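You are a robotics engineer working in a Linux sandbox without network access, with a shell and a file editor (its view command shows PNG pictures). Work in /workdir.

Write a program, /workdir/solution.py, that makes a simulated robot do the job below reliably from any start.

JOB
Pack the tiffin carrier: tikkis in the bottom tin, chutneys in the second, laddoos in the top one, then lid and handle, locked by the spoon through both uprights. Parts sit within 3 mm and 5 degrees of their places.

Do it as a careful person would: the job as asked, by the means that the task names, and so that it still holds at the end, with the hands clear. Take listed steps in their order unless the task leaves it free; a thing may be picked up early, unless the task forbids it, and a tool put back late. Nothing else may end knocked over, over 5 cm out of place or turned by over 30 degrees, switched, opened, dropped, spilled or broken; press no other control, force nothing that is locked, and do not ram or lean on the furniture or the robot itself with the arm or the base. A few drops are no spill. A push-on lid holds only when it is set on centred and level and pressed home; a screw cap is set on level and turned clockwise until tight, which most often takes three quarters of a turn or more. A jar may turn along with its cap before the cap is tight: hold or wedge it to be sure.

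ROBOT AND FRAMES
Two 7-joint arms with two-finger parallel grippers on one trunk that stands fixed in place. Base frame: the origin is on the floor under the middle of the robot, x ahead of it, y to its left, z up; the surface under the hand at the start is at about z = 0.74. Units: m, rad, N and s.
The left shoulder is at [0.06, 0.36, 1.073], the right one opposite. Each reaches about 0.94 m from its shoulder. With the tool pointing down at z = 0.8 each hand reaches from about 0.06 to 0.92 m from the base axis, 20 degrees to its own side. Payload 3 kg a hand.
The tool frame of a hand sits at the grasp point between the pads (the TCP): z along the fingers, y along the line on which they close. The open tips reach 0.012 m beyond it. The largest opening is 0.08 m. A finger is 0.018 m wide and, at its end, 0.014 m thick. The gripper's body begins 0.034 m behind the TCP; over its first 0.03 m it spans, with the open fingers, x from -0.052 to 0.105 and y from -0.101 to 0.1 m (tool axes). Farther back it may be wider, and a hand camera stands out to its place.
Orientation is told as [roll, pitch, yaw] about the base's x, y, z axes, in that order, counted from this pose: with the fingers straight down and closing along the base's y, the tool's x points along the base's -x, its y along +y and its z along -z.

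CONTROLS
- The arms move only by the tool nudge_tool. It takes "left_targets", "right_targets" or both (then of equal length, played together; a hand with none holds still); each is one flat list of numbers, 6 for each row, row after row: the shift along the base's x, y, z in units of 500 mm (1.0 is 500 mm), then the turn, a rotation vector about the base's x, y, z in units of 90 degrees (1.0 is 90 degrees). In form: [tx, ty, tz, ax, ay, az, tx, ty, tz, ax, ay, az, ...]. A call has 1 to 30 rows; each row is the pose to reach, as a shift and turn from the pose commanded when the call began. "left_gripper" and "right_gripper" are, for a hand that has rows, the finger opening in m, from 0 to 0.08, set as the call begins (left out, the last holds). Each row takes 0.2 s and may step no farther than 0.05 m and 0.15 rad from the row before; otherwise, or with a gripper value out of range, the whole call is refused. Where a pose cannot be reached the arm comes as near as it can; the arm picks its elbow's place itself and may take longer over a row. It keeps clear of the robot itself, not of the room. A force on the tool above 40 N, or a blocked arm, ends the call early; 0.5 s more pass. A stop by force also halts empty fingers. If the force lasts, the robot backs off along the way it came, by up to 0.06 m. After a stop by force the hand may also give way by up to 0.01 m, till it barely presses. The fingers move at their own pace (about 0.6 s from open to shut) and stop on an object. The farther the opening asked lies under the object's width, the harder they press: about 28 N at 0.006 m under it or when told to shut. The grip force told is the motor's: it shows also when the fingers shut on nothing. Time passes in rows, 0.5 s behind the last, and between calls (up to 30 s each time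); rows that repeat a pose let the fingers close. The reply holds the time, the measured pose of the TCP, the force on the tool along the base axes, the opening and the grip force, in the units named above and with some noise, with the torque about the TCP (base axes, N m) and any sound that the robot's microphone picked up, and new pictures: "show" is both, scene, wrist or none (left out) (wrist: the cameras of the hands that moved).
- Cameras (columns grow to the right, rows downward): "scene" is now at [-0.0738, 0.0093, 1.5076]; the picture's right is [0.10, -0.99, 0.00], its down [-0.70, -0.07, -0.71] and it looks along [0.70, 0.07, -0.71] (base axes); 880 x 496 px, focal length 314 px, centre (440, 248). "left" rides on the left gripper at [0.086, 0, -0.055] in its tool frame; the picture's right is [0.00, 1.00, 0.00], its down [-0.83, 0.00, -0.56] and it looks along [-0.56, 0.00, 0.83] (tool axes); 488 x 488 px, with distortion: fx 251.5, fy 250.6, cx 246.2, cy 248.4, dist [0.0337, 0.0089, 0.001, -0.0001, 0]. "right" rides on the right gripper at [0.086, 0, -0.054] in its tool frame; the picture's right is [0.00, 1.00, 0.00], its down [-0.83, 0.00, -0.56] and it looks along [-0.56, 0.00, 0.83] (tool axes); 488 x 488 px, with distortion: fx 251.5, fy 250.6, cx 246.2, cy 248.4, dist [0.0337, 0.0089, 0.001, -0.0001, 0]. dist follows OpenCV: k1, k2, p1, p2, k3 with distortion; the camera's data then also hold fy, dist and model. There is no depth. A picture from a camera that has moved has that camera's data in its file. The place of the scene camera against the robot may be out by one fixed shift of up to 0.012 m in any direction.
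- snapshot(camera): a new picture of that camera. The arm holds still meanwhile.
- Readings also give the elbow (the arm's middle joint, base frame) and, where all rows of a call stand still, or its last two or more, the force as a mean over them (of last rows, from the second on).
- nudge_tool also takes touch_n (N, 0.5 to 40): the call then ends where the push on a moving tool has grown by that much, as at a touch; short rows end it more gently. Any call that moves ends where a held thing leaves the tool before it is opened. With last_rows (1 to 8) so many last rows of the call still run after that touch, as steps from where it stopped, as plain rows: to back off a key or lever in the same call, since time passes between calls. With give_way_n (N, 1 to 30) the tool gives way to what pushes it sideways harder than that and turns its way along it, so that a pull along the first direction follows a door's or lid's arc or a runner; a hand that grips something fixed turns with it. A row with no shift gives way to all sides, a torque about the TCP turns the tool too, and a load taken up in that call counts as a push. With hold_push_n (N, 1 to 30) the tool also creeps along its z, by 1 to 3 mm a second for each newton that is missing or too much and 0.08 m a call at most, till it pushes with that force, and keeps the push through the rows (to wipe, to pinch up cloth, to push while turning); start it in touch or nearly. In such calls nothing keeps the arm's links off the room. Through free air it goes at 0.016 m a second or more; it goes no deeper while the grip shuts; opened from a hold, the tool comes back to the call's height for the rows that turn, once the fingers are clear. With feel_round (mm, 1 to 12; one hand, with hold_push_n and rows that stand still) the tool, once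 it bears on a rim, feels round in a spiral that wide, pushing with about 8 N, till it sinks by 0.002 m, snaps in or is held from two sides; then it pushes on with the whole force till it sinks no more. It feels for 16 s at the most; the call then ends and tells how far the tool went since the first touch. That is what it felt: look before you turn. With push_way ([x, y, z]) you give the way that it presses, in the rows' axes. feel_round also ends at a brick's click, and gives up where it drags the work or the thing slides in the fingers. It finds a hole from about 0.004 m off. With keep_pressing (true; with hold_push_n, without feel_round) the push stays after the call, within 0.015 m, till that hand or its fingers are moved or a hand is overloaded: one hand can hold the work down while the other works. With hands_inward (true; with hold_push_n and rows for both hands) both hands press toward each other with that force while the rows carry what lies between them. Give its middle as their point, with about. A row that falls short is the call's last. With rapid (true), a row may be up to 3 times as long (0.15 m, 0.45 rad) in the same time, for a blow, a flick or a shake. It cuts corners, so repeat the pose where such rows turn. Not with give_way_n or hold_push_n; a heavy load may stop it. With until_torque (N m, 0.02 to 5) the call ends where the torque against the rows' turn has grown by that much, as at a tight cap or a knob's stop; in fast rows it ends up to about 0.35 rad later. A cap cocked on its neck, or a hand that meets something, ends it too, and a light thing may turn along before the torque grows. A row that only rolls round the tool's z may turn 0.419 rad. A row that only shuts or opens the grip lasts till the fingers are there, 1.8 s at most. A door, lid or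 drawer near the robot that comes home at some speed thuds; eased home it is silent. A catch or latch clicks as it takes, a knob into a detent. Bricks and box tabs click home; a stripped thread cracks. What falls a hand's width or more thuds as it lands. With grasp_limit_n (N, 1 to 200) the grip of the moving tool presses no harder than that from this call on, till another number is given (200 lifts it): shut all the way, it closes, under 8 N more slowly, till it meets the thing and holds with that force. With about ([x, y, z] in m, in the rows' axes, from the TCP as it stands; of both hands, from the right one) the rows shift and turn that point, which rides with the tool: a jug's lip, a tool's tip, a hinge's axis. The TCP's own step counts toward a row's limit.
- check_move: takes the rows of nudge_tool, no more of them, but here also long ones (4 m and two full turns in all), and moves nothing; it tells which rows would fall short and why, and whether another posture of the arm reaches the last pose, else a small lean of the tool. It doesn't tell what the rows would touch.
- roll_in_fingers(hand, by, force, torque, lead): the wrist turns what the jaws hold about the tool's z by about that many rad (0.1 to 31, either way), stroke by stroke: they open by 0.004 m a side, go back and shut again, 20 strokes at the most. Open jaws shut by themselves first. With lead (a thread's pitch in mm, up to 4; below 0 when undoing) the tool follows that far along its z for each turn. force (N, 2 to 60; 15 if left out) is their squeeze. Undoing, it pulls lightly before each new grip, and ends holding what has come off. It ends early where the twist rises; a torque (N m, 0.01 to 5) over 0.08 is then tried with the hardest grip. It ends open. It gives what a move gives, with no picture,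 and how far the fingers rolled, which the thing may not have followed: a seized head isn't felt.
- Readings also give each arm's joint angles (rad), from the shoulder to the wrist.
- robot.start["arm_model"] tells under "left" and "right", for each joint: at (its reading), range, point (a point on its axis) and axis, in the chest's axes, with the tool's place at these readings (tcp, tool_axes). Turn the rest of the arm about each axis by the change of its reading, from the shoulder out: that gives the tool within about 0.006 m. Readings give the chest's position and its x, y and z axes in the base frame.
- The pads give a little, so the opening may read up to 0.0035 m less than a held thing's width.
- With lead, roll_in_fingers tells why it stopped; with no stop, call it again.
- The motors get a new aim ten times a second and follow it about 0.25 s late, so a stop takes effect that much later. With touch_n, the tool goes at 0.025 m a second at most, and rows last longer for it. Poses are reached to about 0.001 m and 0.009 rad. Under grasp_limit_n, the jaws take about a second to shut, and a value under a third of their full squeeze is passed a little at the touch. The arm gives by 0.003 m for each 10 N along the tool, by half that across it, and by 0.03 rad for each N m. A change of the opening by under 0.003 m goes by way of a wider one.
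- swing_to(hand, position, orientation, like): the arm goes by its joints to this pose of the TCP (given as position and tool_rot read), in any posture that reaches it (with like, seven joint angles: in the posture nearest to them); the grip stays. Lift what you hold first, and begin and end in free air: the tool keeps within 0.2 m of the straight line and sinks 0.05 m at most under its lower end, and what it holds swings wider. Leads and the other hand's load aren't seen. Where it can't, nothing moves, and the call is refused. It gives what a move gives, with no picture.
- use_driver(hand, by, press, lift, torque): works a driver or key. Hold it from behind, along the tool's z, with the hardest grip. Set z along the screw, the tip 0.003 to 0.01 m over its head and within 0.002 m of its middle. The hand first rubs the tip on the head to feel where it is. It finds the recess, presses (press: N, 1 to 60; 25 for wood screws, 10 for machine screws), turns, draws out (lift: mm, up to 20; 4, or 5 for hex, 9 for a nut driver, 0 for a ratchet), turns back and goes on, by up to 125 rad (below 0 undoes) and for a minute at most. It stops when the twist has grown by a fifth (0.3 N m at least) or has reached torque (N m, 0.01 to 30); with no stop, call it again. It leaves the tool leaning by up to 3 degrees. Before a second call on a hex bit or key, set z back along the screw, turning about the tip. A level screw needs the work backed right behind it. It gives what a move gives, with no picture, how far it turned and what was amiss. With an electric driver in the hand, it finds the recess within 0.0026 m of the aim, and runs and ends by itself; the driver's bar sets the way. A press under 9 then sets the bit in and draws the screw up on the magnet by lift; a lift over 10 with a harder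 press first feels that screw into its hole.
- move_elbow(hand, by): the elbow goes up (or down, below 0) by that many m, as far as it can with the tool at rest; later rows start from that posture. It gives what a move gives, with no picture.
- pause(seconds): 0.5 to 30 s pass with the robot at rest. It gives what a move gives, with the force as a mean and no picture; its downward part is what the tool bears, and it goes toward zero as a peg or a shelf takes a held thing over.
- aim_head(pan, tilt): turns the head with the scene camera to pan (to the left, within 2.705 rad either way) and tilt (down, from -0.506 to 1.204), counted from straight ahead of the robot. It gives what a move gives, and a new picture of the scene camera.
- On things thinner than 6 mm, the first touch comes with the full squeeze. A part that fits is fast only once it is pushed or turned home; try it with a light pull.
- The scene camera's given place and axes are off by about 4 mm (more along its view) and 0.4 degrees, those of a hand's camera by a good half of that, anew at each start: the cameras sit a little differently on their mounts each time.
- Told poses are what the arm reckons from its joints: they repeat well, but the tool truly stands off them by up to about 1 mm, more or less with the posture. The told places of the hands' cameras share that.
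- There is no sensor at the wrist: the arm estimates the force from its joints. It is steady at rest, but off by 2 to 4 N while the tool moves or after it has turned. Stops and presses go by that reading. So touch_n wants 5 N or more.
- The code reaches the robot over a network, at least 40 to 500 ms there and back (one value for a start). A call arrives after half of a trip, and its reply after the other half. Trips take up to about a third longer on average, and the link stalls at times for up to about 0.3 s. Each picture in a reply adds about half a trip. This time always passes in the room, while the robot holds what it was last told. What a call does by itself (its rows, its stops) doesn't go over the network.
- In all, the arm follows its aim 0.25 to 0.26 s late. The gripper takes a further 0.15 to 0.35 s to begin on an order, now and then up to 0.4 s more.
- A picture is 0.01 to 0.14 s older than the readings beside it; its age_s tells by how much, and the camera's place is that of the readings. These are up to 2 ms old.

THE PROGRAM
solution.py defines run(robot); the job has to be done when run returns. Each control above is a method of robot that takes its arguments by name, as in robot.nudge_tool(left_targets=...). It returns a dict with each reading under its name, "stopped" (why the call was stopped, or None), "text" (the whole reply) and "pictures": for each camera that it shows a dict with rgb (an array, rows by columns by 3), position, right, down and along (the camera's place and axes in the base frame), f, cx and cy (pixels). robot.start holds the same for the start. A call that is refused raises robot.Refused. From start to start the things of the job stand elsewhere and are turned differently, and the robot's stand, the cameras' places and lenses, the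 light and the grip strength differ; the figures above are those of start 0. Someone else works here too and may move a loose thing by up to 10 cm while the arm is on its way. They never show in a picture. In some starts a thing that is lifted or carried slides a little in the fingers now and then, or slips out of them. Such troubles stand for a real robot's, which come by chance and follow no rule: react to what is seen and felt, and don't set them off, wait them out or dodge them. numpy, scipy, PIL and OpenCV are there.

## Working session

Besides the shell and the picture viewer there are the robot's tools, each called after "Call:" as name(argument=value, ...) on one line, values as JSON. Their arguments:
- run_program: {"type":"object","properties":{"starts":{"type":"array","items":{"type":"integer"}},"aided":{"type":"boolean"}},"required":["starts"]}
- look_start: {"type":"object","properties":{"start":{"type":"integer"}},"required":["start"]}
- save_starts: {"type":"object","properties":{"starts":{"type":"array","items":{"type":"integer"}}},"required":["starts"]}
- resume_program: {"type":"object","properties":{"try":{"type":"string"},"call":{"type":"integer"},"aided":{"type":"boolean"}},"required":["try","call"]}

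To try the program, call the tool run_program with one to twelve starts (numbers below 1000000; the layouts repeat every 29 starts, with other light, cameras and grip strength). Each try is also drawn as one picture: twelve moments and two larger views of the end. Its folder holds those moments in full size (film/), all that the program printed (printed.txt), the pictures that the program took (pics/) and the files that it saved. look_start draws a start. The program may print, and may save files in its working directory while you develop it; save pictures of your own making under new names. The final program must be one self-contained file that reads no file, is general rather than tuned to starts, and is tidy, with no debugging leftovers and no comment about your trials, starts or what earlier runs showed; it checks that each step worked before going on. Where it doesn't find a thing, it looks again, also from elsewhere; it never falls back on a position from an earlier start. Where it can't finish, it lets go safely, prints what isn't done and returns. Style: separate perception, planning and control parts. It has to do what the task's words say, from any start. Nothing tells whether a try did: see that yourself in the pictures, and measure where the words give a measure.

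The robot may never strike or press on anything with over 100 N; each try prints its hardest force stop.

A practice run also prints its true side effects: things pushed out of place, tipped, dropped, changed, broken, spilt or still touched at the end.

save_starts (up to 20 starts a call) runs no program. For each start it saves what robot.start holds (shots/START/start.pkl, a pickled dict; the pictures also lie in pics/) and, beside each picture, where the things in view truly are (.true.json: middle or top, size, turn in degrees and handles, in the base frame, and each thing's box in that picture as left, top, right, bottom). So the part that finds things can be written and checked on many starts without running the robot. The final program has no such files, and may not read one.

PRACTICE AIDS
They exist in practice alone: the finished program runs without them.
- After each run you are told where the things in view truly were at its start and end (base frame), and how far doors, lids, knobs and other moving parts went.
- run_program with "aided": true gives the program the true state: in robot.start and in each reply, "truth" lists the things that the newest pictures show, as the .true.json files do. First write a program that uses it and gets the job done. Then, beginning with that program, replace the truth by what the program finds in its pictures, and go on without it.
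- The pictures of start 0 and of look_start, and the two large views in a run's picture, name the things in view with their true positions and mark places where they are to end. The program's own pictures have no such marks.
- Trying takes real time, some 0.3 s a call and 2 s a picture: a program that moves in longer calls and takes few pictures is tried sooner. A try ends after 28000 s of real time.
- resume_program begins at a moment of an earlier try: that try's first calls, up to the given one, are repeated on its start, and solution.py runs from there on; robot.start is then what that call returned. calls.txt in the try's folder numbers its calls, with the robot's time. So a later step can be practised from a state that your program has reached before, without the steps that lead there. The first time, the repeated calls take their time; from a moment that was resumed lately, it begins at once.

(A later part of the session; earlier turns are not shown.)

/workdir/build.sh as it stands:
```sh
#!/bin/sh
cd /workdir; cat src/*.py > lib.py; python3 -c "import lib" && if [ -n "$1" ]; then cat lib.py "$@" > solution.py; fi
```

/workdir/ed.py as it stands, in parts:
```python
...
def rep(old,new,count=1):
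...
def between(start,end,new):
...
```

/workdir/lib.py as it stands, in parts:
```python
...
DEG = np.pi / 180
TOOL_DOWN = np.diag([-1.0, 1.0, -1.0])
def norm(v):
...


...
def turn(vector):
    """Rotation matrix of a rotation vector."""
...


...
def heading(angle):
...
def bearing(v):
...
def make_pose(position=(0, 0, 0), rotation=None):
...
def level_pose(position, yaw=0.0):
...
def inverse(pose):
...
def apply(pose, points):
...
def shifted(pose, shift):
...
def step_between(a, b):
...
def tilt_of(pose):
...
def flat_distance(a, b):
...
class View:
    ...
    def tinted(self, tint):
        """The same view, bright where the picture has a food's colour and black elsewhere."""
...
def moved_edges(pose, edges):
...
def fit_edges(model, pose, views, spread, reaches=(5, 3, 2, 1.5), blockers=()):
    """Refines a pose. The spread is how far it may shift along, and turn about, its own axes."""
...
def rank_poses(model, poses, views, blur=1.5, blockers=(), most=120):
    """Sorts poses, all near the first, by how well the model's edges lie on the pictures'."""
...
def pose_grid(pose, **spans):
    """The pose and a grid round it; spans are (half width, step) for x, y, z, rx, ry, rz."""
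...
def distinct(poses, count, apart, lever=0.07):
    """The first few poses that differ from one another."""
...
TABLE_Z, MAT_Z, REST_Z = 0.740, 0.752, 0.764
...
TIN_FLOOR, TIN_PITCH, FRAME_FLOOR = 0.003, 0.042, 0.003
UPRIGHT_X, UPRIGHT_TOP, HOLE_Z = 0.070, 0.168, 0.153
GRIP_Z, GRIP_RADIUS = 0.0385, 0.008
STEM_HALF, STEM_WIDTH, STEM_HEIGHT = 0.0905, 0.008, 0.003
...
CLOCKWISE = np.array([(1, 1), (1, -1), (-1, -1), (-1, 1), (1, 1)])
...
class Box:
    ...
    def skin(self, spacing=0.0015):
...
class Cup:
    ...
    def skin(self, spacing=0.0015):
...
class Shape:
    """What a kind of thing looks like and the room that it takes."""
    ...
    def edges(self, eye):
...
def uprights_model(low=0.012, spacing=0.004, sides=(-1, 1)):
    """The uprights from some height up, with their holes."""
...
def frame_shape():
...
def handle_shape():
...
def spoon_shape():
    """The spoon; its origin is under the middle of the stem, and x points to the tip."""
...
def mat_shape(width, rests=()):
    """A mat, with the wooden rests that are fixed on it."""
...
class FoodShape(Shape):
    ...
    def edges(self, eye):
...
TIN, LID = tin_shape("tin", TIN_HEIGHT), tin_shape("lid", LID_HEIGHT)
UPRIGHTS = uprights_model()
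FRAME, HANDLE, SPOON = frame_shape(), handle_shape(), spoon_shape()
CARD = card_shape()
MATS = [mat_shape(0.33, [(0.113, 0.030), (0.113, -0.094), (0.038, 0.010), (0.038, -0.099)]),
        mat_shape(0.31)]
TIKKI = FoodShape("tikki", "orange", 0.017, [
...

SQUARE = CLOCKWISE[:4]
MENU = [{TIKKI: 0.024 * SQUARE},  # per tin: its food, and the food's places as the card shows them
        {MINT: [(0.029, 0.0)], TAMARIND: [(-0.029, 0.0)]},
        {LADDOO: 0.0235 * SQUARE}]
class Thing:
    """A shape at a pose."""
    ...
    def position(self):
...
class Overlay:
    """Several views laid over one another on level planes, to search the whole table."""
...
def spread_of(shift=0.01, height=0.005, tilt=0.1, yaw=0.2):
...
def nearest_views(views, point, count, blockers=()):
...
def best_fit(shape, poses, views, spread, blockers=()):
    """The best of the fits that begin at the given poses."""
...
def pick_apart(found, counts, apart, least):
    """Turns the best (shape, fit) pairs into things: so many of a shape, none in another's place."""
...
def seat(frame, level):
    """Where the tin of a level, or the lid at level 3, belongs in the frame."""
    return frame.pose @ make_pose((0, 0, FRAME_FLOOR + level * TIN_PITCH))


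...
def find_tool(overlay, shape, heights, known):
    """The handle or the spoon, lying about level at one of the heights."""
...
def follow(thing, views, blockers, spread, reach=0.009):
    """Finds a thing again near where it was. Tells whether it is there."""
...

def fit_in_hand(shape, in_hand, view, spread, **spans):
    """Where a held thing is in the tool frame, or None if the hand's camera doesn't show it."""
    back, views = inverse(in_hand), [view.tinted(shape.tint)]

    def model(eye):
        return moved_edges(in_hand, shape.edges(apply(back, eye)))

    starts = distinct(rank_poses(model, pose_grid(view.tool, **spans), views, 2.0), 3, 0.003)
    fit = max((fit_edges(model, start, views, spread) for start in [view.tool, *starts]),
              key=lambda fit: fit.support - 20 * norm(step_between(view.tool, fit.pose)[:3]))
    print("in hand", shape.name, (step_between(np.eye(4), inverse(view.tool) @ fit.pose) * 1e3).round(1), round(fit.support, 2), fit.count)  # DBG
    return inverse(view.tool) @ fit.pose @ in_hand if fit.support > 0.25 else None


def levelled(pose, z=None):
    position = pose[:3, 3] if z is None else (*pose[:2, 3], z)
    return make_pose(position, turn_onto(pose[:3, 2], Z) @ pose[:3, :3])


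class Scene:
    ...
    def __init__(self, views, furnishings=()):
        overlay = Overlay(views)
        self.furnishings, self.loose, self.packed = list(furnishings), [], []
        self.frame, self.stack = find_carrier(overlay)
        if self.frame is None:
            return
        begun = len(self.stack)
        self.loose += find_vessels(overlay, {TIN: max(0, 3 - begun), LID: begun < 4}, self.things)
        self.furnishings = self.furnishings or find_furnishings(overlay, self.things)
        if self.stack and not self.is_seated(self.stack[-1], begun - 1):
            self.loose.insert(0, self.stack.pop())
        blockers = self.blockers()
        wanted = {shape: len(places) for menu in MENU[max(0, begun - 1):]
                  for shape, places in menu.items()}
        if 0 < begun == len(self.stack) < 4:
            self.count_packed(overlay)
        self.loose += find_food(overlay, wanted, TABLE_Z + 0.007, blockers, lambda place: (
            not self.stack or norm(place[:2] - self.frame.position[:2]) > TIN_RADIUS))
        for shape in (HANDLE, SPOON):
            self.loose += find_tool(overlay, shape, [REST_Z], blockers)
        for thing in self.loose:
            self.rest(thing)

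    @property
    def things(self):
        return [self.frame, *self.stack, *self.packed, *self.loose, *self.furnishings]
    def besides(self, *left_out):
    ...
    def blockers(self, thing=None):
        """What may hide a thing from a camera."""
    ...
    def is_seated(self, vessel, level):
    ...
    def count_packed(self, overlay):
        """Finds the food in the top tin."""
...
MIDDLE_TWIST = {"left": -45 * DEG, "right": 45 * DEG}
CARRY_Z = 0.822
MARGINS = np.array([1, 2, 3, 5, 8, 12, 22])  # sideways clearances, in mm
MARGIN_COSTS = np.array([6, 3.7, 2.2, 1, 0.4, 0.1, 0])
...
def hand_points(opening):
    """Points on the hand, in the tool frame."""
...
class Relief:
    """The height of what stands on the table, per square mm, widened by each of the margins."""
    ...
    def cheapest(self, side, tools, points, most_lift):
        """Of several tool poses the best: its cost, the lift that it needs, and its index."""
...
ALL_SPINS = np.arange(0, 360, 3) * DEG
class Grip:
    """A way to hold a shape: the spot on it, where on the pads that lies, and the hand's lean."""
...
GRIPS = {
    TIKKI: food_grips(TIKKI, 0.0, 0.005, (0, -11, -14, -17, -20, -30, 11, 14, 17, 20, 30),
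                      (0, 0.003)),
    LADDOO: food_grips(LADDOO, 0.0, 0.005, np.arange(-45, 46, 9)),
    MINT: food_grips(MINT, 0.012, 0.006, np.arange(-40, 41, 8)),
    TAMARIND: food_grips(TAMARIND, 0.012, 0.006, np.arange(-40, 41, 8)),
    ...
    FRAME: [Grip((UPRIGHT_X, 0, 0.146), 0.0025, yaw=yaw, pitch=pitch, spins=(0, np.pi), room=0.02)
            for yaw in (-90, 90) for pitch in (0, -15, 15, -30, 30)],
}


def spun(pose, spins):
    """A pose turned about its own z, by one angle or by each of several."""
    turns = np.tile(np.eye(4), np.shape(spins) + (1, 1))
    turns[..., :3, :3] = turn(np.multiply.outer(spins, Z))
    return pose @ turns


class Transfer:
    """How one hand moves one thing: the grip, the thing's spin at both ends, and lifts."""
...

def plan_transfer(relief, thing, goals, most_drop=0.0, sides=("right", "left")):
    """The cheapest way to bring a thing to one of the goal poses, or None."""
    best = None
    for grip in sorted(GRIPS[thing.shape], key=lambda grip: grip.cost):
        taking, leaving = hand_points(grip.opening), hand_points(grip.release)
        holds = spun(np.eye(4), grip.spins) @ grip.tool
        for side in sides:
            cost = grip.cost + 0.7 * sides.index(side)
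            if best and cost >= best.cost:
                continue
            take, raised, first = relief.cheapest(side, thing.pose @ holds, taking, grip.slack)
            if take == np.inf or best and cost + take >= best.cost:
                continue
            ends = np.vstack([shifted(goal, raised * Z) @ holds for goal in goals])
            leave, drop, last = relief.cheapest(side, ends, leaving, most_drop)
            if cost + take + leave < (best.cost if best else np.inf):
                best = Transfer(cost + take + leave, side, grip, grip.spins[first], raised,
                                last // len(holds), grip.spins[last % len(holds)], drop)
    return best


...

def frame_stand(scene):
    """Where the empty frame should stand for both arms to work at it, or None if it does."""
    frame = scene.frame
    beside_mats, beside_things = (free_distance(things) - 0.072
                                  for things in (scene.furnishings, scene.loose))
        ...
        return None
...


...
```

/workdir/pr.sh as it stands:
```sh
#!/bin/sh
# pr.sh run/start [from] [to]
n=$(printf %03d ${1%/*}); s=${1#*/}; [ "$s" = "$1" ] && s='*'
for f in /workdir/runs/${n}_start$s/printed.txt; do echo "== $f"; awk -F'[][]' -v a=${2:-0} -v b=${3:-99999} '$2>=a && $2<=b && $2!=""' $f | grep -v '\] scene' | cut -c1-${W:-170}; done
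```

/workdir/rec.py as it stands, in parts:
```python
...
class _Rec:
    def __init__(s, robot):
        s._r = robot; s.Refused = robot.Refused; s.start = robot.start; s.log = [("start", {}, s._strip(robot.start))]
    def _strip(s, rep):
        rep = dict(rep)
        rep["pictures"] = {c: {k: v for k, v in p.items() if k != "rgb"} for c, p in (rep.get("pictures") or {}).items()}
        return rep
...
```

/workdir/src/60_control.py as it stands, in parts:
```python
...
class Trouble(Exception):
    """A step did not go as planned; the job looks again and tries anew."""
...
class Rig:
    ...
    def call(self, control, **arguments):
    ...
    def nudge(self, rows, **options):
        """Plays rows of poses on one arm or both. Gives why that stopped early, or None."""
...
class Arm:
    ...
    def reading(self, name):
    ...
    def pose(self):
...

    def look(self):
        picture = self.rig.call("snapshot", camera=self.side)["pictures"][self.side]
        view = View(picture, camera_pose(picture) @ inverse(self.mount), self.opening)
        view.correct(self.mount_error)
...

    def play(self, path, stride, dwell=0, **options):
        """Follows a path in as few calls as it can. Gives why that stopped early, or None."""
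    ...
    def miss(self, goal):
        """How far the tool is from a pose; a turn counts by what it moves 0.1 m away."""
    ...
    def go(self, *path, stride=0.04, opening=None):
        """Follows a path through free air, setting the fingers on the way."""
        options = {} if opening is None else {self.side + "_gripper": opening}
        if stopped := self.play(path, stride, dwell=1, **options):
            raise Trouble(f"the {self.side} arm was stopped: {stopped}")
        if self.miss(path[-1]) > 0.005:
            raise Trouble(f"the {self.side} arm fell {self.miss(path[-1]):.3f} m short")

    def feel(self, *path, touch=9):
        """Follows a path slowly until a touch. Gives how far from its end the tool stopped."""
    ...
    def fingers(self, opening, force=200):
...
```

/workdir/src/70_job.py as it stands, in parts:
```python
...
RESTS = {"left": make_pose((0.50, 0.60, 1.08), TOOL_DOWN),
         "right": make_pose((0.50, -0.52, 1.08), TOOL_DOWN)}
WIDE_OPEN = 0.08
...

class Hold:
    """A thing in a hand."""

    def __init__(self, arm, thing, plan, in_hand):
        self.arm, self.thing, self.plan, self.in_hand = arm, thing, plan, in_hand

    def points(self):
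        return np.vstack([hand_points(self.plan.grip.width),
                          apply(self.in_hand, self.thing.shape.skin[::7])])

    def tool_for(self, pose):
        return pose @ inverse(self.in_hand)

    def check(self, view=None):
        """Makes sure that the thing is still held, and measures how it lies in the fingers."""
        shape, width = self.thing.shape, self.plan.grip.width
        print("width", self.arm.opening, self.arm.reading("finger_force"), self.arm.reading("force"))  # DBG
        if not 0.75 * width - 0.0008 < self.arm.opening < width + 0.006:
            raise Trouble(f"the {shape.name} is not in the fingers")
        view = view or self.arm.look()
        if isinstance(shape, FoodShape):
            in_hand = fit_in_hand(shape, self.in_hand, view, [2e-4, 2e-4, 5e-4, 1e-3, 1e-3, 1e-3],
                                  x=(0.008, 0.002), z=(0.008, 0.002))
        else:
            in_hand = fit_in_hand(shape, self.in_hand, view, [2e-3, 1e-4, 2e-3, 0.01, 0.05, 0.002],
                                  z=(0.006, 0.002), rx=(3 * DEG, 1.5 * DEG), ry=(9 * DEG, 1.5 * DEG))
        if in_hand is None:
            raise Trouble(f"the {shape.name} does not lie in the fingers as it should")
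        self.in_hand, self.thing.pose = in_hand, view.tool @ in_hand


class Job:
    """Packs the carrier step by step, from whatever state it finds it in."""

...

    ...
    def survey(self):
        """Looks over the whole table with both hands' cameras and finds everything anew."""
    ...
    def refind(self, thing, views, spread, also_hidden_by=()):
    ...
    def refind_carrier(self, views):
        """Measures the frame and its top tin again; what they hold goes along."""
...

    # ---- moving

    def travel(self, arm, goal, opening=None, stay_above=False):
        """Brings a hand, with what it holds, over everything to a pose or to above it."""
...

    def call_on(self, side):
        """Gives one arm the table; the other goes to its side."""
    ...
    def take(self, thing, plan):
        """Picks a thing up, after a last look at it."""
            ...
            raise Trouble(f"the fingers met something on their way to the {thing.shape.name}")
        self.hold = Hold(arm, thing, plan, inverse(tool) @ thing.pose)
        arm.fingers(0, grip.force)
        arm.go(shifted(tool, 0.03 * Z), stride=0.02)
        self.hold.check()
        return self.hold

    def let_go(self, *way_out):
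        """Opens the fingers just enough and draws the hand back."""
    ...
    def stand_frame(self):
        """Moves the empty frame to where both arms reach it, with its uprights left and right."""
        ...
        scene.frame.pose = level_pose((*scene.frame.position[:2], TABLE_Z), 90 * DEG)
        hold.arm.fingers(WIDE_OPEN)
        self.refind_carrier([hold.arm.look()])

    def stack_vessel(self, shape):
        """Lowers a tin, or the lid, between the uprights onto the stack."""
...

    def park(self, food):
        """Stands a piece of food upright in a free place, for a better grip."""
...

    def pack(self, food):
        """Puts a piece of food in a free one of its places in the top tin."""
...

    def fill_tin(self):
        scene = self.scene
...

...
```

```bash
cd /workdir && python3 - <<'E'
from ed import *
rep('''FRAME, HANDLE, SPOON = frame_shape(), handle_shape(), spoon_shape()
''','''FRAME, HANDLE, SPOON = frame_shape(), handle_shape(), spoon_shape()
FRAME_TOP = Shape("frame", FRAME.solids, uprights_model(0.12, 0.001))
''')
rep('''SQUARE = CLOCKWISE[:4]
''','''STACK = [TIN, TIN, TIN, LID, HANDLE, SPOON]
SEAT_HEIGHTS = [0.003, 0.045, 0.087, 0.129, 0.147, 0.150]
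SQUARE = CLOCKWISE[:4]
''')
rep('''    """Where the tin of a level, or the lid at level 3, belongs in the frame."""
    return frame.pose @ make_pose((0, 0, FRAME_FLOOR + level * TIN_PITCH))''','''    """Where a part of the stack belongs in the frame."""
    return frame.pose @ make_pose(SEAT_HEIGHTS[level] * Z)''')
between('def fit_in_hand(','def levelled','''def fit_in_hand(shape, in_hand, tool, views, blockers=()):
    """Where a held thing is in the tool frame, or None if the views don't show it there."""
    back, views = inverse(in_hand), [view.tinted(shape.tint) for view in views]
    if isinstance(shape, FoodShape):
        spread = [2e-4, 2e-4, 5e-4, 1e-3, 1e-3, 1e-3]
        grid = pose_grid(tool, x=(0.008, 0.002), z=(0.008, 0.002))
    elif shape is SPOON:
        spread = [2e-3, 2e-3, 2e-3, 0.002, 0.05, 0.01] if len(views) > 1 else [1e-3, 2e-5, 1e-3, 1e-3, 0.05, 1e-4]
        grid = pose_grid(tool, x=(0.003, 0.003), z=(0.004, 0.001), ry=(12 * DEG, 0.5 * DEG))
    else:
        spread = [2e-3, 1e-4, 2e-3, 0.03, 0.05, 0.002]
        grid = pose_grid(tool, x=(0.004, 0.002), z=(0.006, 0.002), rx=(7.5 * DEG, 1.5 * DEG),
                         ry=(9 * DEG, 1.5 * DEG))

    def model(eye):
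        return moved_edges(in_hand, shape.edges(apply(back, eye)))

    starts = distinct(rank_poses(model, grid, views, 2.0, blockers, 70), 3, 0.003)
    fit = max((fit_edges(model, start, views, spread, blockers=blockers) for start in [tool, *starts]),
              key=lambda fit: fit.support - 20 * norm(step_between(tool, fit.pose)[:3]))
    print("in hand", shape.name, (step_between(np.eye(4), inverse(tool) @ fit.pose) * 1e3).round(1), round(fit.support, 2), fit.count)  # DBG
    return inverse(tool) @ fit.pose @ in_hand if fit.support > 0.25 else None


def find_on_lid(shape, frame, views, blockers):
    """The handle on the uprights, or the spoon in their holes, however far it has gone home."""
    if shape is HANDLE:
        grid = pose_grid(shifted(seat(frame, 4), 0.01 * Z), z=(0.012, 0.002),
                         rx=(10 * DEG, 5 * DEG), ry=(8 * DEG, 2 * DEG))
    else:
        grid = pose_grid(seat(frame, 5) @ make_pose(-0.03 * X), x=(0.045, 0.0015), y=(0.0015, 0.0015))
    starts = distinct(rank_poses(shape.edges, grid, views, blockers=blockers), 4, 0.003)
    fit = best_fit(shape, starts, views, spread_of(tilt=0.01), blockers)
    print("on lid", shape.name, (step_between(np.eye(4), inverse(frame.pose) @ fit.pose) * 1e3).round(1), round(fit.support, 2), fit.count)  # DBG
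    return pick_apart([(shape, fit)], {shape: 1}, 0, 0.55)


''')
rep('''        if self.stack and not self.is_seated(self.stack[-1], begun - 1):
            self.loose.insert(0, self.stack.pop())
''','''        for shape in (HANDLE, SPOON):
            if len(self.stack) == STACK.index(shape):
                near = nearest_views(views, seat(self.frame, 4)[:3, 3], 6)
                self.stack += find_on_lid(shape, self.frame, near, self.blockers())
        if 0 < len(self.stack) < 6 and not self.is_seated(self.stack[-1], len(self.stack) - 1):
            self.loose.insert(0, self.stack.pop())
''')
rep('''            self.loose += find_tool(overlay, shape, [REST_Z], blockers)
''','''            for heights in ([REST_Z], [TABLE_Z, MAT_Z]):
                if not any(thing.shape is shape for thing in self.things):
                    self.loose += find_tool(overlay, shape, heights, blockers)
''')
# planning
rep('''            for yaw in (-90, 90) for pitch in (0, -15, 15, -30, 30)],
}
''','''            for yaw in (-90, 90) for pitch in (0, -15, 15, -30, 30)],
    HANDLE: [Grip(GRIP_Z * Z, 2 * GRIP_RADIUS, 0.003 * Z, pitch=pitch, roll=roll, spins=(0, np.pi),
                  room=0.024, cost=abs(pitch) / 15)
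             for pitch in (0, -20, 20) for roll in (0, -15, 15, -30, 30, -45, 45)],
    SPOON: [Grip((along - STEM_HALF, 0, STEM_HEIGHT / 2), STEM_WIDTH, depth * Z, pitch=pitch,
                 spins=(0,), room=0.012)
            for along, depth, pitch in [(0.012, 0.008, 0), (0.0125, 0.0035, -30)]],
}
SPOON_MIDDLE_GRIPS = [Grip((along, 0, STEM_HEIGHT / 2), STEM_WIDTH, 0.008 * Z, yaw=yaw, pitch=pitch,
                           spins=(0,), room=0.014, slack=0.003, cost=20 * (along + 0.045))
                      for along in (-0.045, -0.02) for yaw in (0, 180) for pitch in (0, -15, 15)]
''')
rep('''def plan_transfer(relief, thing, goals, most_drop=0.0, sides=("right", "left")):''','''def plan_transfer(relief, thing, goals, most_drop=0.0, sides=("right", "left"), grips=None):''')
rep('sorted(GRIPS[thing.shape], key','sorted(grips or GRIPS[thing.shape], key')
rep('''def frame_stand(scene):''','''def viewpoint(scene, side, target, distance, depression, azimuths=ALL_SPINS[::5]):
    """A free tool pose from which a hand's camera looks down on a point at some angle."""
    tools = []
    for azimuth, above in itertools.product(azimuths, (0, 12 * DEG, 24 * DEG)):
        pitch = np.clip(depression - above - CAMERA_DEPRESSION, -40 * DEG, 0)
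        rotation = turn(azimuth * Z) @ turn(pitch * Y) @ TOOL_DOWN
        eye = target - distance * (np.cos(depression) * heading(azimuth) - np.sin(depression) * Z)
        tools.append(make_pose(eye - rotation @ CAMERA_PLACE, rotation))
    cost, _, best = Relief(scene.things).cheapest(side, np.array(tools), hand_points(0.08) + 0.015 * Z, 0)
    return tools[best] if cost < np.inf else None


def spoon_place(scene):
    """Where the spoon lies on its rests with room for the fingers next to the bowl."""
    mat = next(thing for thing in scene.furnishings if thing.shape is MATS[0])
    x, y = SPOON_RESTS[0]
    return mat.pose @ level_pose((x, y - 0.031 + STEM_HALF, REST_Z - TABLE_Z), 90 * DEG)


def frame_stand(scene):''')
rep('''CARRY_Z = 0.822
''','''CAMERA_PLACE, CAMERA_DEPRESSION = np.array([0.086, 0, -0.054]), 56 * DEG
CARRY_Z = 0.822
''')
rep('''MATS = [mat_shape(0.33, [(0.113, 0.030), (0.113, -0.094), (0.038, 0.010), (0.038, -0.099)]),
        mat_shape(0.31)]''','''SPOON_RESTS, HANDLE_RESTS = [(0.113, -0.094), (0.113, 0.030)], [(0.038, -0.099), (0.038, 0.010)]
MATS = [mat_shape(0.33, SPOON_RESTS + HANDLE_RESTS), mat_shape(0.31)]''')
# control
rep('''        if stopped := self.play(path, stride, dwell=1, **options):
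            raise Trouble(f"the {self.side} arm was stopped: {stopped}")
        if self.miss(path[-1]) > 0.005:
            raise Trouble(f"the {self.side} arm fell {self.miss(path[-1]):.3f} m short")
''','''        for way in (path, path[-1:]):
            if stopped := self.play(way, stride, dwell=1, **options):
                raise Trouble(f"the {self.side} arm was {stopped}")
            if self.miss(path[-1]) < 0.003:
                return
        raise Trouble(f"the {self.side} arm fell {self.miss(path[-1]):.3f} m short")
''')
rep('''    def look(self):
        picture = self.rig.call("snapshot", camera=self.side)["pictures"][self.side]
''','''    def look(self, with_readings=False):
        if with_readings:
            self.rig.nudge({self: [self.aim]}, show="wrist")
        else:
            self.rig.call("snapshot", camera=self.side)
        picture = self.rig.readings["pictures"][self.side]
''')
# job
between('class Hold:','class Job:','''class Hold:
    """A thing in a hand."""

    def __init__(self, arm, thing, plan):
        self.arm, self.thing, self.plan = arm, thing, plan
        self.origin, self.in_hand = thing.pose, inverse(arm.aim) @ thing.pose

    def points(self):
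        return np.vstack([hand_points(self.plan.grip.width),
                          apply(self.in_hand, self.thing.shape.skin[::7])])

    def tool_for(self, pose):
        return pose @ inverse(self.in_hand)

    def is_firm(self):
        width = self.plan.grip.width
        return 0.7 * width - 0.0008 < self.arm.opening < width + 0.006

    def check(self, *views, blockers=()):
        """Makes sure that the thing is still held, and measures how it lies in the fingers."""
        shape = self.thing.shape
        if not self.is_firm():
            raise Trouble(f"the {shape.name} is not in the fingers")
        if views:
            tool = self.arm.pose if shape is SPOON else views[0].tool
            in_hand = fit_in_hand(shape, self.in_hand, tool, views, blockers)
            if in_hand is None:
                raise Trouble(f"the {shape.name} does not lie in the fingers as it should")
            self.in_hand, self.thing.pose = in_hand, tool @ in_hand


''')
rep('''        self.hold = Hold(arm, thing, plan, inverse(tool) @ thing.pose)
        arm.fingers(0, grip.force)
        arm.go(shifted(tool, 0.03 * Z), stride=0.02)
        self.hold.check()
''','''        self.hold = Hold(arm, thing, plan)
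        arm.fingers(0, grip.force)
        print("width", arm.opening, arm.reading("finger_force"))  # DBG
        self.hold.check()
        arm.go(shifted(tool, 0.03 * Z), stride=0.02)
        self.hold.check(*[] if thing.shape is SPOON else [arm.look()])
''')
rep('        hold.check()\n','        hold.check(hold.arm.look())\n',3)
rep('''    # ---- moving
''','''    def look_at(self, arm, target, distance, depression, **choices):
        tool = viewpoint(self.scene, arm.side, target, distance, depression * DEG, **choices)
        if tool is None:
            raise Trouble(f"the {arm.side} hand finds no place to look from")
        self.travel(arm, tool, WIDE_OPEN)
        return arm.look(with_readings=bool(self.hold))

    def inspect(self, arm, *hiding):
        """Two views into the carrier, in which the frame is measured again."""
        frame = self.scene.frame
        target = seat(frame, max(1, len(self.scene.stack)))[:3, 3]
        views = [self.look_at(arm, target, 0.23, 80), self.look_at(arm, target, 0.27, 58)]
        self.refind(frame, views, spread_of(0.01, 0.0003, 0.002, 0.05), hiding)
        frame.pose = levelled(frame.pose, TABLE_Z)
        return views

    # ---- moving
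''')
rep('''        hold.arm.fingers(WIDE_OPEN)
        self.refind_carrier([hold.arm.look()])
''','''        self.inspect(hold.arm)
''')
between('''        arm.fingers(WIDE_OPEN)
        view = arm.look()
        self.refind(vessel''','''    def park(''','''        self.add_to_stack(arm, vessel)

    def add_to_stack(self, arm, part):
        """Checks that a part has gone home on the stack."""
        scene = self.scene
        self.refind(part, self.inspect(arm), spread_of())
        if not scene.is_seated(part, len(scene.stack)):
            raise Trouble(f"the {part.shape.name} is not seated")
        scene.loose.remove(part)
        scene.stack.append(part)
        scene.packed = []

''')
between('    def fill_tin(self):',None,'''    def loose(self, shape):
        things = [thing for thing in self.scene.loose if thing.shape is shape]
        if not things:
            raise Trouble(f"the {shape.name} is not to be seen")
        return things

    def fill_tin(self):
        scene, menu = self.scene, MENU[self.filled]
        for shape, places in menu.items():
            for _ in range(len(places) - sum(food.shape is shape for food in scene.packed)):
                self.pack(min(self.loose(shape), key=lambda food: food.position[1]))
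        arm = min(self.rig.arms.values(), key=lambda arm: flat_distance(arm.aim, scene.frame.pose))
        views = self.inspect(self.call_on(arm.side))
        self.refind(scene.stack[-1], views, spread_of())
        scene.count_packed(Overlay(views))
        print("packed", [(f.shape.name, (apply(inverse(seat(scene.frame, self.filled)), f.position) * 1e3).round(1).tolist(), round(tilt_of(f.pose) / DEG)) for f in scene.packed])  # DBG
        if len(scene.packed) < sum(map(len, menu.values())):
            raise Trouble("a piece of food is missing from the tin")
        self.filled += 1

    def fit_handle(self):
        """Lowers the handle's slots over the tips of the uprights."""
        scene, handle = self.scene, self.loose(HANDLE)[0]
        plan = plan_transfer(Relief(scene.besides(handle)), handle, [seat(scene.frame, 4)])
        if plan is None:
            raise Trouble("no hand can bring the handle to the carrier")
        hold = self.take(handle, plan)
        arm, tips = hold.arm, Thing(FRAME_TOP, scene.frame.pose)

        def over_tips(along, across, height):
            return hold.tool_for(spun(tips.pose @ make_pose((along, across, UPRIGHT_TOP + height)),
                                      plan.goal_spin))

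        self.travel(arm, over_tips(0, 0.032, 0.012))
        views = [arm.look()]
        hold.check(views[0])
        views[0].blockers = [Thing(HANDLE, handle.pose)]
        arm.go(over_tips(0, -0.032, 0.012), stride=0.02)
        views.append(arm.look())
        hold.check(views[1])
        views[1].blockers = [handle]
        if not follow(tips, views, scene.stack, spread_of(0.01, 0.001, 1e-4, 0.02)):
            raise Trouble("the uprights are not where they were")
        for along in (0, 0.0013, -0.0013):
            arm.go(over_tips(along, 0, 0.006), stride=0.02)
            if arm.feel(over_tips(along, 0, SEAT_HEIGHTS[4] - UPRIGHT_TOP), touch=7) < 0.004:
                break
            arm.go(over_tips(along, 0, 0.006), stride=0.02)
            hold.check(arm.look())
        else:
            raise Trouble("the handle does not go over the uprights")
        hold.check(arm.look(), blockers=[tips])
        self.let_go(shifted(arm.aim, 0.04 * Z))
        self.add_to_stack(arm, handle)

    def ready_spoon(self, spoon):
        """Lays the spoon on its rests so that it can be gripped next to the bowl."""
        goal = spoon_place(self.scene)
        plan = plan_transfer(Relief(self.scene.besides(spoon)), spoon, [goal], grips=SPOON_MIDDLE_GRIPS)
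        if plan is None:
            raise Trouble("no hand can get at the spoon")
        hold = self.take(spoon, plan)
        self.travel(hold.arm, hold.tool_for(shifted(goal, 0.02 * Z)))
        hold.arm.feel(hold.tool_for(goal))
        self.let_go(shifted(hold.arm.aim, 0.075 * Z))
        views = [hold.arm.look(), self.look_at(hold.arm, spoon.position, 0.2, 40, azimuths=np.arange(-30, 31, 15) * DEG)]
        self.refind(spoon, views, [0.01, 0.01, 0.005, 0.01, 0.1, 0.1])

    def lock(self):
        """Threads the spoon through both uprights while the left hand's camera watches."""
        scene, spoon, left = self.scene, self.loose(SPOON)[0], self.rig.left
        nearly_home = seat(scene.frame, 5) @ make_pose(-0.03 * X)
        for readied in (False, True):
            plan = plan_transfer(Relief(scene.besides(spoon)), spoon, [nearly_home], sides=("right",))
            if plan or readied:
                break
            self.ready_spoon(spoon)
        if plan is None:
            raise Trouble("the right hand cannot bring the spoon to the carrier")
        hold = self.take(spoon, plan)
        arm, tips = hold.arm, Thing(FRAME_TOP, scene.frame.pose)

        def tip_at(along):
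            return hold.tool_for(tips.pose @ make_pose((along - STEM_HALF, 0, HOLE_Z - STEM_HEIGHT / 2)))

        def measure(*views):
            """Measures the spoon against the holes. Gives how far the uprights have moved."""
            before = tips.pose
            spread = [0.01, 0.01, 0.01, 1e-4, 1e-3, 0.02] if len(views) > 1 else [0.01, 2e-5, 1e-3, 1e-4, 1e-3, 1e-4]
            if not follow(tips, views, scene.stack, spread, 0.009):
                raise Trouble("the uprights are not where they were")
            hold.check(*views, blockers=[tips, *scene.stack])
            print("tip", (apply(inverse(tips.pose) @ spoon.pose, (STEM_HALF, 0, 0.0015 - HOLE_Z)) * 1e3).round(1), arm.reading("force"))  # DBG
            return norm(apply(before, HOLE_Z * Z) - apply(tips.pose, HOLE_Z * Z))

        self.travel(arm, tip_at(-0.095))
        spoon.pose = arm.aim @ hold.in_hand
        target = apply(tips.pose, (-0.04, 0, HOLE_Z))
        facing = bearing(tips.pose[:3, 0]) - np.arange(105, 136, 10) * DEG
        measure(self.look_at(left, target, 0.24, 50, azimuths=facing - 15 * DEG),
                self.look_at(left, target, 0.21, 12, azimuths=facing))
        for upright in (-UPRIGHT_X, UPRIGHT_X):
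            for _ in range(4):
                arm.feel(tip_at(upright - 0.012), tip_at(upright - 0.005))
                measure(left.look(with_readings=True))
                arm.go(tip_at(upright - 0.004))
                short = arm.feel(tip_at(upright + 0.003))
                if measure(left.look(with_readings=True)) < 0.0015 and short < 0.0015:
                    break
            else:
                raise Trouble("the spoon does not go into the hole")
        self.let_go(shifted(arm.aim, 0.04 * Z))
        scene.loose.remove(spoon)
        scene.stack.append(spoon)

    def push_spoon_home(self):
        """Pushes on the end of the bowl until the stem is centred in the frame."""
        scene, arm, left = self.scene, self.rig.right, self.rig.left
        spoon, tips = scene.stack[-1], Thing(FRAME_TOP, scene.frame.pose)
        beyond = 0.0
        for _ in range(4):
            views = [left.look()]
            follow(tips, views, scene.stack, [0.01, 2e-4, 1e-3, 1e-4, 1e-3, 1e-4])
            found = find_on_lid(SPOON, tips, views, [tips, *scene.stack[:-1]])
            if not found:
                raise Trouble("the spoon is not in the uprights")
            spoon.pose = found[0].pose
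            lacking = -apply(inverse(tips.pose), spoon.position)[0]
            if lacking < 0.0012:
                return
            beyond += lacking * (_ > 0)
            end = seat(scene.frame, 5) @ make_pose((beyond - STEM_HALF - 0.046 - 0.009, 0, 0.006), TOOL_DOWN)
            start = shifted(end, -(lacking + 0.008) * scene.frame.pose[:3, 0])
            self.travel(arm, start, 0.0)
            arm.feel(end)
            arm.go(start)

    def carry_on(self):
        self.survey()
        if not self.scene.stack:
            self.stand_frame()
        while len(self.scene.stack) < 4:
            if self.filled < len(self.scene.stack):
                self.fill_tin()
            self.stack_vessel(STACK[len(self.scene.stack)])
        if len(self.scene.stack) < 5:
            self.fit_handle()
        if len(self.scene.stack) < 6:
            self.lock()
        self.push_spoon_home()

    def make_safe(self):
        """Puts back what is held and raises the open hands."""
        hold = self.hold
        try:
            if hold and hold.is_firm():
                self.travel(hold.arm, hold.tool_for(shifted(hold.origin, 0.02 * Z)))
                hold.arm.feel(hold.tool_for(hold.origin))
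        finally:
            if hold:
                self.let_go(shifted(hold.arm.aim, 0.05 * Z))
        for arm in self.rig.arms.values():
            arm.go(shifted(arm.aim, max(0, 0.99 - arm.aim[2, 3]) * Z))
        for arm in self.rig.arms.values():
            self.travel(arm, RESTS[arm.side], WIDE_OPEN)


def run(robot):
    np.set_printoptions(suppress=True, linewidth=200)  # DBG
    job = Job(robot)
    for _ in range(5):
        try:
            if job.scene:
                job.make_safe()
            job.carry_on()
            break
        except Trouble as trouble:
            print(f"Trouble: {trouble}")
    job.make_safe()
''')
E
./build.sh rec.py
```

```text
(no output)
```

Call:
resume_program(try="009_start1", call=100, aided=true)

```text
start 1: the program crashed; ended at 216 s after 0 calls; force stops 0; side effects: none; picture: runs/010_start1/film.png
truly, at the start (base frame, m): tiffin frame middle [0.627, 0.173, 0.824], turned -86.0 degrees; tiffin tin middle [0.626, 0.357, 0.776], turned -92.0 degrees; tiffin tin middle [0.622, 0.608, 0.774], turned -79.0 degrees; tiffin tin middle [0.791, 0.352, 0.776], turned -92.0 degrees; shallow tiffin lid middle [0.853, 0.55, 0.761], turned -145.0 degrees; fried tikki middle [0.557, -0.014, 0.757], turned 164.0 degrees; laddoo middle [0.657, -0.014, 0.768], turned 97.0 degrees; fried tikki middle [0.604, -0.087, 0.76], turned -39.0 degrees; laddoo middle [0.675, -0.108, 0.768], turned 166.0 degrees; fried tikki middle [0.604, -0.163, 0.76], turned 11.0 degrees; laddoo middle [0.677, -0.162, 0.768], turned -89.0 degrees; fried tikki middle [0.605, -0.239, 0.76], turned 61.0 degrees; laddoo middle [0.678, -0.238, 0.768], turned -89.0 degrees; mint chutney middle [0.768, -0.013, 0.768],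 turned -96.0 degrees; tamarind chutney middle [0.879, 0.122, 0.756], turned 137.0 degrees; carrying handle middle [0.759, -0.168, 0.787], turned -89.0 degrees
truly, at the end (base frame, m): tiffin frame middle [0.605, 0.128, 0.824], turned -90.0 degrees; tiffin tin middle [0.626, 0.357, 0.776], turned -92.0 degrees; tiffin tin middle [0.622, 0.608, 0.774], turned -79.0 degrees; tiffin tin middle [0.605, 0.127, 0.767], turned -161.0 degrees; shallow tiffin lid middle [0.853, 0.55, 0.761], turned -145.0 degrees; fried tikki middle [0.557, -0.014, 0.757], turned 164.0 degrees; laddoo middle [0.657, -0.014, 0.768], turned 97.0 degrees; fried tikki middle [0.582, 0.102, 0.754], turned 5.0 degrees; laddoo middle [0.675, -0.108, 0.768], turned 166.0 degrees; fried tikki middle [0.629, 0.104, 0.754], turned -80.0 degrees; laddoo middle [0.677, -0.162, 0.768], turned -89.0 degrees; fried tikki middle [0.583, 0.151, 0.754], turned 152.0 degrees; mint chutney middle [0.768, -0.013, 0.768], turned -96.0 degrees; tamarind chutney middle [0.879, 0.122, 0.756], turned 137.0 degrees; carrying handle middle [0.759, -0.168, 0.787], turned -89.0 degrees; locking spoon middle [0.834, -0.166, 0.763], turned -89.0 degrees
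                                                                                                                                                                                                                                                                                                                                                                                                                                                                                                                                                                                                                                                                                                                                                                                                                                                                                                                                                                                                                                                                                                                                                                                                                                                                                                                                                                                                                                                                                                                                                                                                                                                                                                              
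Traceback (most recent call last):
  File "solution.py", line 2040, in run
    _run(r)
    ~~~~^^^
  File "solution.py", line 2004, in run
    job = Job(robot)
  File "solution.py", line 1611, in __init__
    self.rig = Rig(robot)
               ~~~^^^^^^^
  File "solution.py", line 1444, in __init__
    self.arms = {side: Arm(self, side) for side in ("left", "right")}
                       ~~~^^^^^^^^^^^^
  File "solution.py", line 1484, in __init__
    self.mount = inverse(self.pose) @ camera_pose(rig.readings["pictures"][side])
                                                  ~~~~~~~~~~~~~~~~~~~~~~~~^^^^^^
KeyError: 'left'
```

```bash
cd /workdir && ls runs | tail -2; ./pr.sh 10 | grep -v 'follow frame\|follow tin'
```

```text
009_start1
010_start1
== /workdir/runs/010_start1/printed.txt
```

```bash
cd /workdir && python3 - <<'E'
s=open('rec.py').read()
s=s.replace('''s.start = robot.start; s.log = [("start", {}, s._strip(robot.start))]''','''s.start = robot.start
        if len(s.start.get("pictures") or {}) < 3:
            s.start = robot.nudge_tool(left_targets=[0] * 6, right_targets=[0] * 6, show="wrist")
        s.log = [("start", {}, s._strip(s.start))]''')
s=s.replace('''    finally:
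        _pickle''','''    except Exception:
        builtins.print(__import__("traceback").format_exc())
    finally:
        _pickle''')
open('rec.py','w').write(s)
E
sed -i 's/&& $2!=""/\&\& $2!="" || $0 ~ \/^[^[ ]\/ || $0 ~ \/^  File\//' pr.sh; ./build.sh rec.py
```

```text
(no output)
```

Call:
resume_program(try="009_start1", call=100, aided=true)

```text
start 1: the program ran to its end; ended at 926 s after 352 calls; force stops 0; side effects: none; picture: runs/011_start1/film.png
truly, at the start (base frame, m): tiffin frame middle [0.627, 0.173, 0.824], turned -86.0 degrees; tiffin tin middle [0.626, 0.357, 0.776], turned -92.0 degrees; tiffin tin middle [0.622, 0.608, 0.774], turned -79.0 degrees; tiffin tin middle [0.791, 0.352, 0.776], turned -92.0 degrees; shallow tiffin lid middle [0.853, 0.55, 0.761], turned -145.0 degrees; fried tikki middle [0.557, -0.014, 0.757], turned 164.0 degrees; laddoo middle [0.657, -0.014, 0.768], turned 97.0 degrees; fried tikki middle [0.604, -0.087, 0.76], turned -39.0 degrees; laddoo middle [0.675, -0.108, 0.768], turned 166.0 degrees; fried tikki middle [0.604, -0.163, 0.76], turned 11.0 degrees; laddoo middle [0.677, -0.162, 0.768], turned -89.0 degrees; fried tikki middle [0.605, -0.239, 0.76], turned 61.0 degrees; laddoo middle [0.678, -0.238, 0.768], turned -89.0 degrees; mint chutney middle [0.768, -0.013, 0.768], turned -96.0 degrees; tamarind chutney middle [0.879, 0.122, 0.756], turned 137.0 degrees; carrying handle middle [0.759, -0.168, 0.787], turned -89.0 degrees
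truly, at the end (base frame, m): tiffin frame middle [0.605, 0.128, 0.824], turned -89.0 degrees; tiffin tin middle [0.605, 0.127, 0.851], turned -130.0 degrees; tiffin tin middle [0.605, 0.128, 0.809], turned -171.0 degrees; tiffin tin middle [0.605, 0.127, 0.767], turned -161.0 degrees; shallow tiffin lid middle [0.604, 0.128, 0.878], turned -108.0 degrees; carrying handle middle [0.606, 0.128, 0.91], turned -89.0 degrees; locking spoon middle [0.834, -0.166, 0.763], turned -89.0 degrees; tin board middle [0.71, 0.437, 0.746], turned -92.0 degrees
, 0), ('tin', [0.606, 0.129, 0.827], 0), ('lid', [0.605, 0.128, 0.869], 0), ('handle', [0.606, 0.128, 0.887], 1), ('spoon', [0.837, -0.143, 0.764], 0), ('mat', [0.709, 0.436, 0.74], 0), ('mat', [0.722, -0.124, 0.74], 0), ('card', [0.962, 0.12, 0.74], 0)]
[347] Trouble: no hand can get at the spoon
```

```bash
cd /workdir && ./pr.sh 11 | grep -v 'follow frame\|follow tin'
```

```text
== /workdir/runs/011_start1/printed.txt
[15] seated? 0 [-0.3 -0.7 -0.3] 0.1
[16] take tikki right cost 9.4 lean 17 raised 0.001991370925679803 drop 0.013462761417031288
[19] follow tikki [ 2.5  0.7  1.4 -1.  -2.5 -0.8] 0.77 42
[22] width 0.0428 9.2
[24] in hand tikki [-2.  -0.1 -0.3 -0.   0.   0. ] 0.49 30
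[27] in hand tikki [-0.  -0.1 -0.  -0.   0.   0. ] 0.44 30
[29] at [-2.3 -0.9  1.2] [-0.5 -0.1  0.2 -0.6 -0.2 -3.2]
[32] follow tikki [ 0.7  2.  -0.   0.2  0.2 -0. ] 0.58 45
[36] packed [('tikki', [-26.3, 23.7, 10.7], 23), ('tikki', [-24.9, -24.3, 8.2], 26), ('tikki', [22.7, 22.1, 9.3], 41), ('tikki', [25.2, -24.7, 8.7], 27)]
[37] take tin left cost 0.0 lean 0 raised 0.0 drop 0.0
[42] width 0.0022 42.2
[44] in hand tin [-0.7 -0.1 -0.3  5.5 -0.5  0. ] 0.59 73
[46] in hand tin [-0.1 -0.1 -0.   1.8 -1.4  0. ] 0.62 73
[49] in hand tin [ 0.  -0.1 -0.2  1.1 -0.1  0. ] 0.75 73
[51] short 0.0007368589584180353 [-0.9  0.2 -0.6] [-0.4 -0.1 -0.4 -0.4 -3.5  3.5]
[57] seated? 1 [-0.7 -0.2  0. ] 0.5
[57] take mint chutney left cost 5.4 lean 16 raised 0.0 drop 0.007202843204140663
[60] follow mint chutney [-0.4 -1.1  0.  -1.  -0.4 -0. ] 0.94 51
[63] width 0.0493 12.0
[65] in hand mint chutney [ 4.1 -0.  -0.1  0.  -0.1  0. ] 0.67 35
[67] in hand mint chutney [ 0.1 -0.  -0.  -0.  -0.1 -0. ] 0.72 35
[69] at [-1.6  1.8 -0.7] [ 0.2 -0.1  0.   1.2  2.7  1.4]
[72] follow mint chutney [-0.2 -3.9 -0.   1.9  0.  -0. ] 0.9 52
[72] take tamarind chutney left cost 15.9 lean 24 raised 0.0 drop 0.012706378474831581
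[74] follow tamarind chutney [ 0.6 -0.1  0.   0.2  1.6 -0. ] 0.98 52
[77] width 0.049 12.3
[79] in hand tamarind chutney [-0.1 -0.   1.8  0.   0.   0. ] 0.7 37
[83] in hand tamarind chutney [ 0.  -0.  -0.1  0.  -0.   0. ] 0.63 37
[85] at [-1.4 -1.4  0.2] [-0.4 -0.1  0.1  0.3  3.1  5.6]
[88] follow tamarind chutney [-1.3  0.5 -0.  -0.8  0.8  0. ] 0.8 52
[92] packed [('tamarind chutney', [-27.7, 3.5, 20.7], 7), ('mint chutney', [25.5, 2.9, 20.4], 7)]
[92] take tin left cost 0.1 lean 0 raised 0.0 drop 0.0
[97] width 0.0029 41.6
[99] in hand tin [-0.5 -0.1  0.6 14.4  0.1  0. ] 0.59 75
[101] in hand tin [-0.1 -0.1  0.2 -1.7  0.   0. ] 0.61 73
[104] in hand tin [ 0.1 -0.1 -0.4  3.2 -1.4  0.1] 0.72 75
[106] short 0.0008200667522740714 [-0.5 -0.2 -0.4] [-0.2  0.1 -0.2 -0.  -0.7 -3.2]
[112] seated? 2 [-0.7 -0.7 -0. ] 0.5
[113] take laddoo right cost 2.6 lean 18 raised 0.0 drop 0.002388755092397332
[115] follow laddoo [ 0.4 -1.5  0.   1.  -0.6  0. ] 0.72 34
[118] width 0.0349 11.4
[120] in hand laddoo [ 0.  -0.1 -0.2  0.  -0.  -0. ] 0.61 24
[122] in hand laddoo [ 0.1 -0.1  0.   0.  -0.  -0. ] 0.64 24
[124] at [-3.2  0.5  1. ] [-0.1  0.3  0.2  4.6  0.4 -0.8]
[127] follow laddoo [ 1.3  0.9 -0.  -0.2 -0.2  0. ] 0.73 34
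[127] take laddoo right cost 3.6 lean 27 raised 0.0 drop 0.002109030494466424
[129] follow laddoo [ 1.2 -0.9  0.1  0.6  0.4 -0. ] 0.77 34
[132] width 0.0353 6.4
[134] in hand laddoo [ 0.1  0.1 -0.3 -0.  -0.  -0. ] 0.59 25
[137] in hand laddoo [ 0.   0.  -0.2 -0.  -0.  -0. ] 0.72 24
[139] at [ 3.2 -0.1  1.9] [ 0.8 -0.1 -0.1 -3.6 -0.   0.9]
[142] follow laddoo [ 0.4  0.5 -0.   0.1  0.1 -0. ] 0.89 34
[143] take laddoo left cost 3.6 lean 18 raised 0.0 drop 0.0
[146] follow laddoo [-0.7 -0.9  0.  -0.5  1.2 -0. ] 0.94 34
[149] width 0.0349 10.5
[151] in hand laddoo [ 2.  -0.  -0.1  0.  -0.  -0. ] 0.63 24
[154] in hand laddoo [ 0.1 -0.   0.2 -0.  -0.  -0. ] 0.63 23
[156] at [ 3.   2.6 -0.7] [-0.2 -0.2 -0.5 -2.3 -1.7  2.9]
[159] follow laddoo [-0.4  0.2 -0.  -0.1  0.   0. ] 0.58 34
[159] take laddoo left cost 4.4 lean 18 raised 0.0 drop 0.001980105647817254
[162] follow laddoo [-0.6 -0.8  0.  -1.3  0.7 -0. ] 0.9 34
[165] width 0.0346 10.8
[167] in hand laddoo [ 2.  -0.  -0.2  0.  -0.  -0. ] 0.68 23
[169] in hand laddoo [ 0.1 -0.   0.1  0.  -0.  -0. ] 0.66 23
[171] at [-1.4 -0.2  0.6] [ 0.1 -0.  -0.2 -1.7 -1.   0.6]
[174] follow laddoo [-1.3 -2.  -0.   0.1 -0.3 -0. ] 0.92 34
[178] packed [('laddoo', [23.1, 24.0, 19.2], 22), ('laddoo', [20.8, -20.8, 19.9], 17), ('laddoo', [-23.9, 23.6, 18.4], 38), ('laddoo', [-23.0, -23.6, 19.3], 38)]
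[178] take lid left cost 0.2 lean 0 raised 0.0 drop 0.0
[180] follow lid [-0.  -0.4  0.1  4.5  5.5  0.1] 0.68 319
[183] width 0.0022 41.7
[185] in hand lid [ 0.  -0.1  1.7  2.  -6.9  0. ] 0.5 103
[187] in hand lid [ 0.1 -0.  -0.5  9.6 -1.  -0. ] 0.56 103
[190] in hand lid [ -0.9  -0.    2.2 -11.5 -12.4   0.1] 0.52 106
[192] short 0.0007652927672624134 [2.4 1.  0.3] [ 0.4  0.2 -0.4  2.8  2.1 -1.5]
[198] follow lid [-0.9  0.1  0.6  1.1  8.8 -0.2] 0.75 628
[198] seated? 3 [-1.5  0.1  0.3] 0.7
[199] take handle right cost 0.1 lean 0 raised 0.0 drop 0.0
[201] follow handle [-0.  -0.5  1.  -4.6 -0.2 -4.1] 0.8 313
[204] width 0.0158 42.1
[206] in hand handle [-0.4 -0.  -0.8 -0.2 -6.3 -1.9] 0.7 190
[208] in hand handle [-0.4  0.   1.4  0.  14.8 -0.3] 0.71 190
[210] in hand handle [-0.1  0.   0.   1.9  0.2  0.8] 0.66 190
[213] in hand handle [-0.1  0.  -0.1 -2.5  2.1  2.7] 0.66 179
[219] follow handle [ 1.1 -0.  -3.6 -0.  -5.2 -2.1] 0.61 577
[219] seated? 4 [ 1.4 -0.2 -1.5] 0.3
[219] Trouble: no hand can get at the spoon
[238] on lid handle [ -0.8   0.1 147.8 -36.8   3.4  12.8] 0.66 1053
[238] on lid spoon [-50.3  -1.1 154.2  -0.7  -1.4   4. ] 0.18 840
[238] seated? 4 [-0.1 -0.8  0.8] 2.1
[239] take handle right cost 0.1 lean 0 raised 0.0 drop 0.0
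[241] follow handle [ 0.3 -0.7  0.  -4.7 -1.1  0.5] 0.57 299
[244] width 0.0158 41.5
[246] in hand handle [-0.9  0.   1.  -4.6  7.7  1.5] 0.68 190
[248] in hand handle [-0.1  0.  -0.1  1.3  2.8  0.3] 0.73 189
[250] in hand handle [-0.   0.   0.   2.6  0.8  0.6] 0.67 189
[253] in hand handle [-0.1  0.  -0.1 -0.6 -3.6  1.6] 0.65 181
[259] follow handle [ 1.2 -0.  -2.9 -3.8 -1.2 -2.8] 0.61 574
[259] seated? 4 [ 0.7 -0.6 -1.7] 0.1
[259] Trouble: no hand can get at the spoon
[278] on lid handle [ -0.9   0.1 147.3 -15.2  -2.   13. ] 0.66 1180
[278] on lid spoon [-37.3  -1.4 154.2   0.6  -6.1  16.9] 0.18 872
[278] seated? 4 [-0.1 -0.9  0.3] 0.9
[278] Trouble: no hand can get at the spoon
[297] on lid handle [ -0.8   0.1 148.4 -40.2  -2.2  12.3] 0.66 1183
[297] on lid spoon [-46.9  -1.5 154.1  -0.5  -0.7   8.4] 0.18 875
[297] seated? 4 [-0.1 -0.8  1.4] 2.3
[298] take handle right cost 0.1 lean 0 raised 0.0 drop 0.0
[300] follow handle [ 0.6 -0.5 -0.3 -3.9 -0.6 -2.1] 0.56 301
[303] width 0.0158 42.0
[305] in hand handle [-1.   0.   1.  -8.1 10.2  1.4] 0.65 189
[307] in hand handle [-0.1  0.  -0.   1.   1.3  0.3] 0.73 189
[309] in hand handle [-0.   0.   0.1  2.1 -1.2  0.6] 0.66 189
[311] feel 15.8 stopped in row 2 (right hand): the force on the tool changed by as muc [-0.6 -1.7 -2.3]
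[312] feel 14.9 stopped in row 2 (right hand): the force on the tool changed by as muc [-0.7  0.7 -0.3]
[314] in hand handle [  0.3  -0.1  -0.4 -59.9 -25.1  -1. ] 0.58 190
[316] feel 17.7 stopped in row 2 (right hand): the force on the tool changed by as muc [ 1.6 -2.2  1.6]
[317] feel 17.3 stopped in row 2 (right hand): the force on the tool changed by as muc [ 1.2  2.  -3.3]
[319] in hand handle [ -0.1  -0.1  -0.  -22.7  -4.1  -1.4] 0.58 189
[321] feel 14.2 stopped in row 3 (right hand): the force on the tool changed by as muc [ 1.8 -2.9 -1. ]
[322] feel 13.1 stopped in row 2 (right hand): the force on the tool changed by as muc [-2.6 -4.  -0.4]
[324] in hand handle [  1.6  -0.1  -0.3 -60.2 -90.6  -1.1] 0.57 177
[324] Trouble: the handle does not go over the uprights
[347] on lid handle [ -0.3  -0.2 147.2 -13.5   2.3   6.8] 0.65 1188
[347] on lid spoon [-38.4  -1.6 152.6  -1.1   1.7 -15.8] 0.18 878
[347] seated? 4 [ 0.2 -0.3  0.2] 0.8
[347] Trouble: no hand can get at the spoon
```

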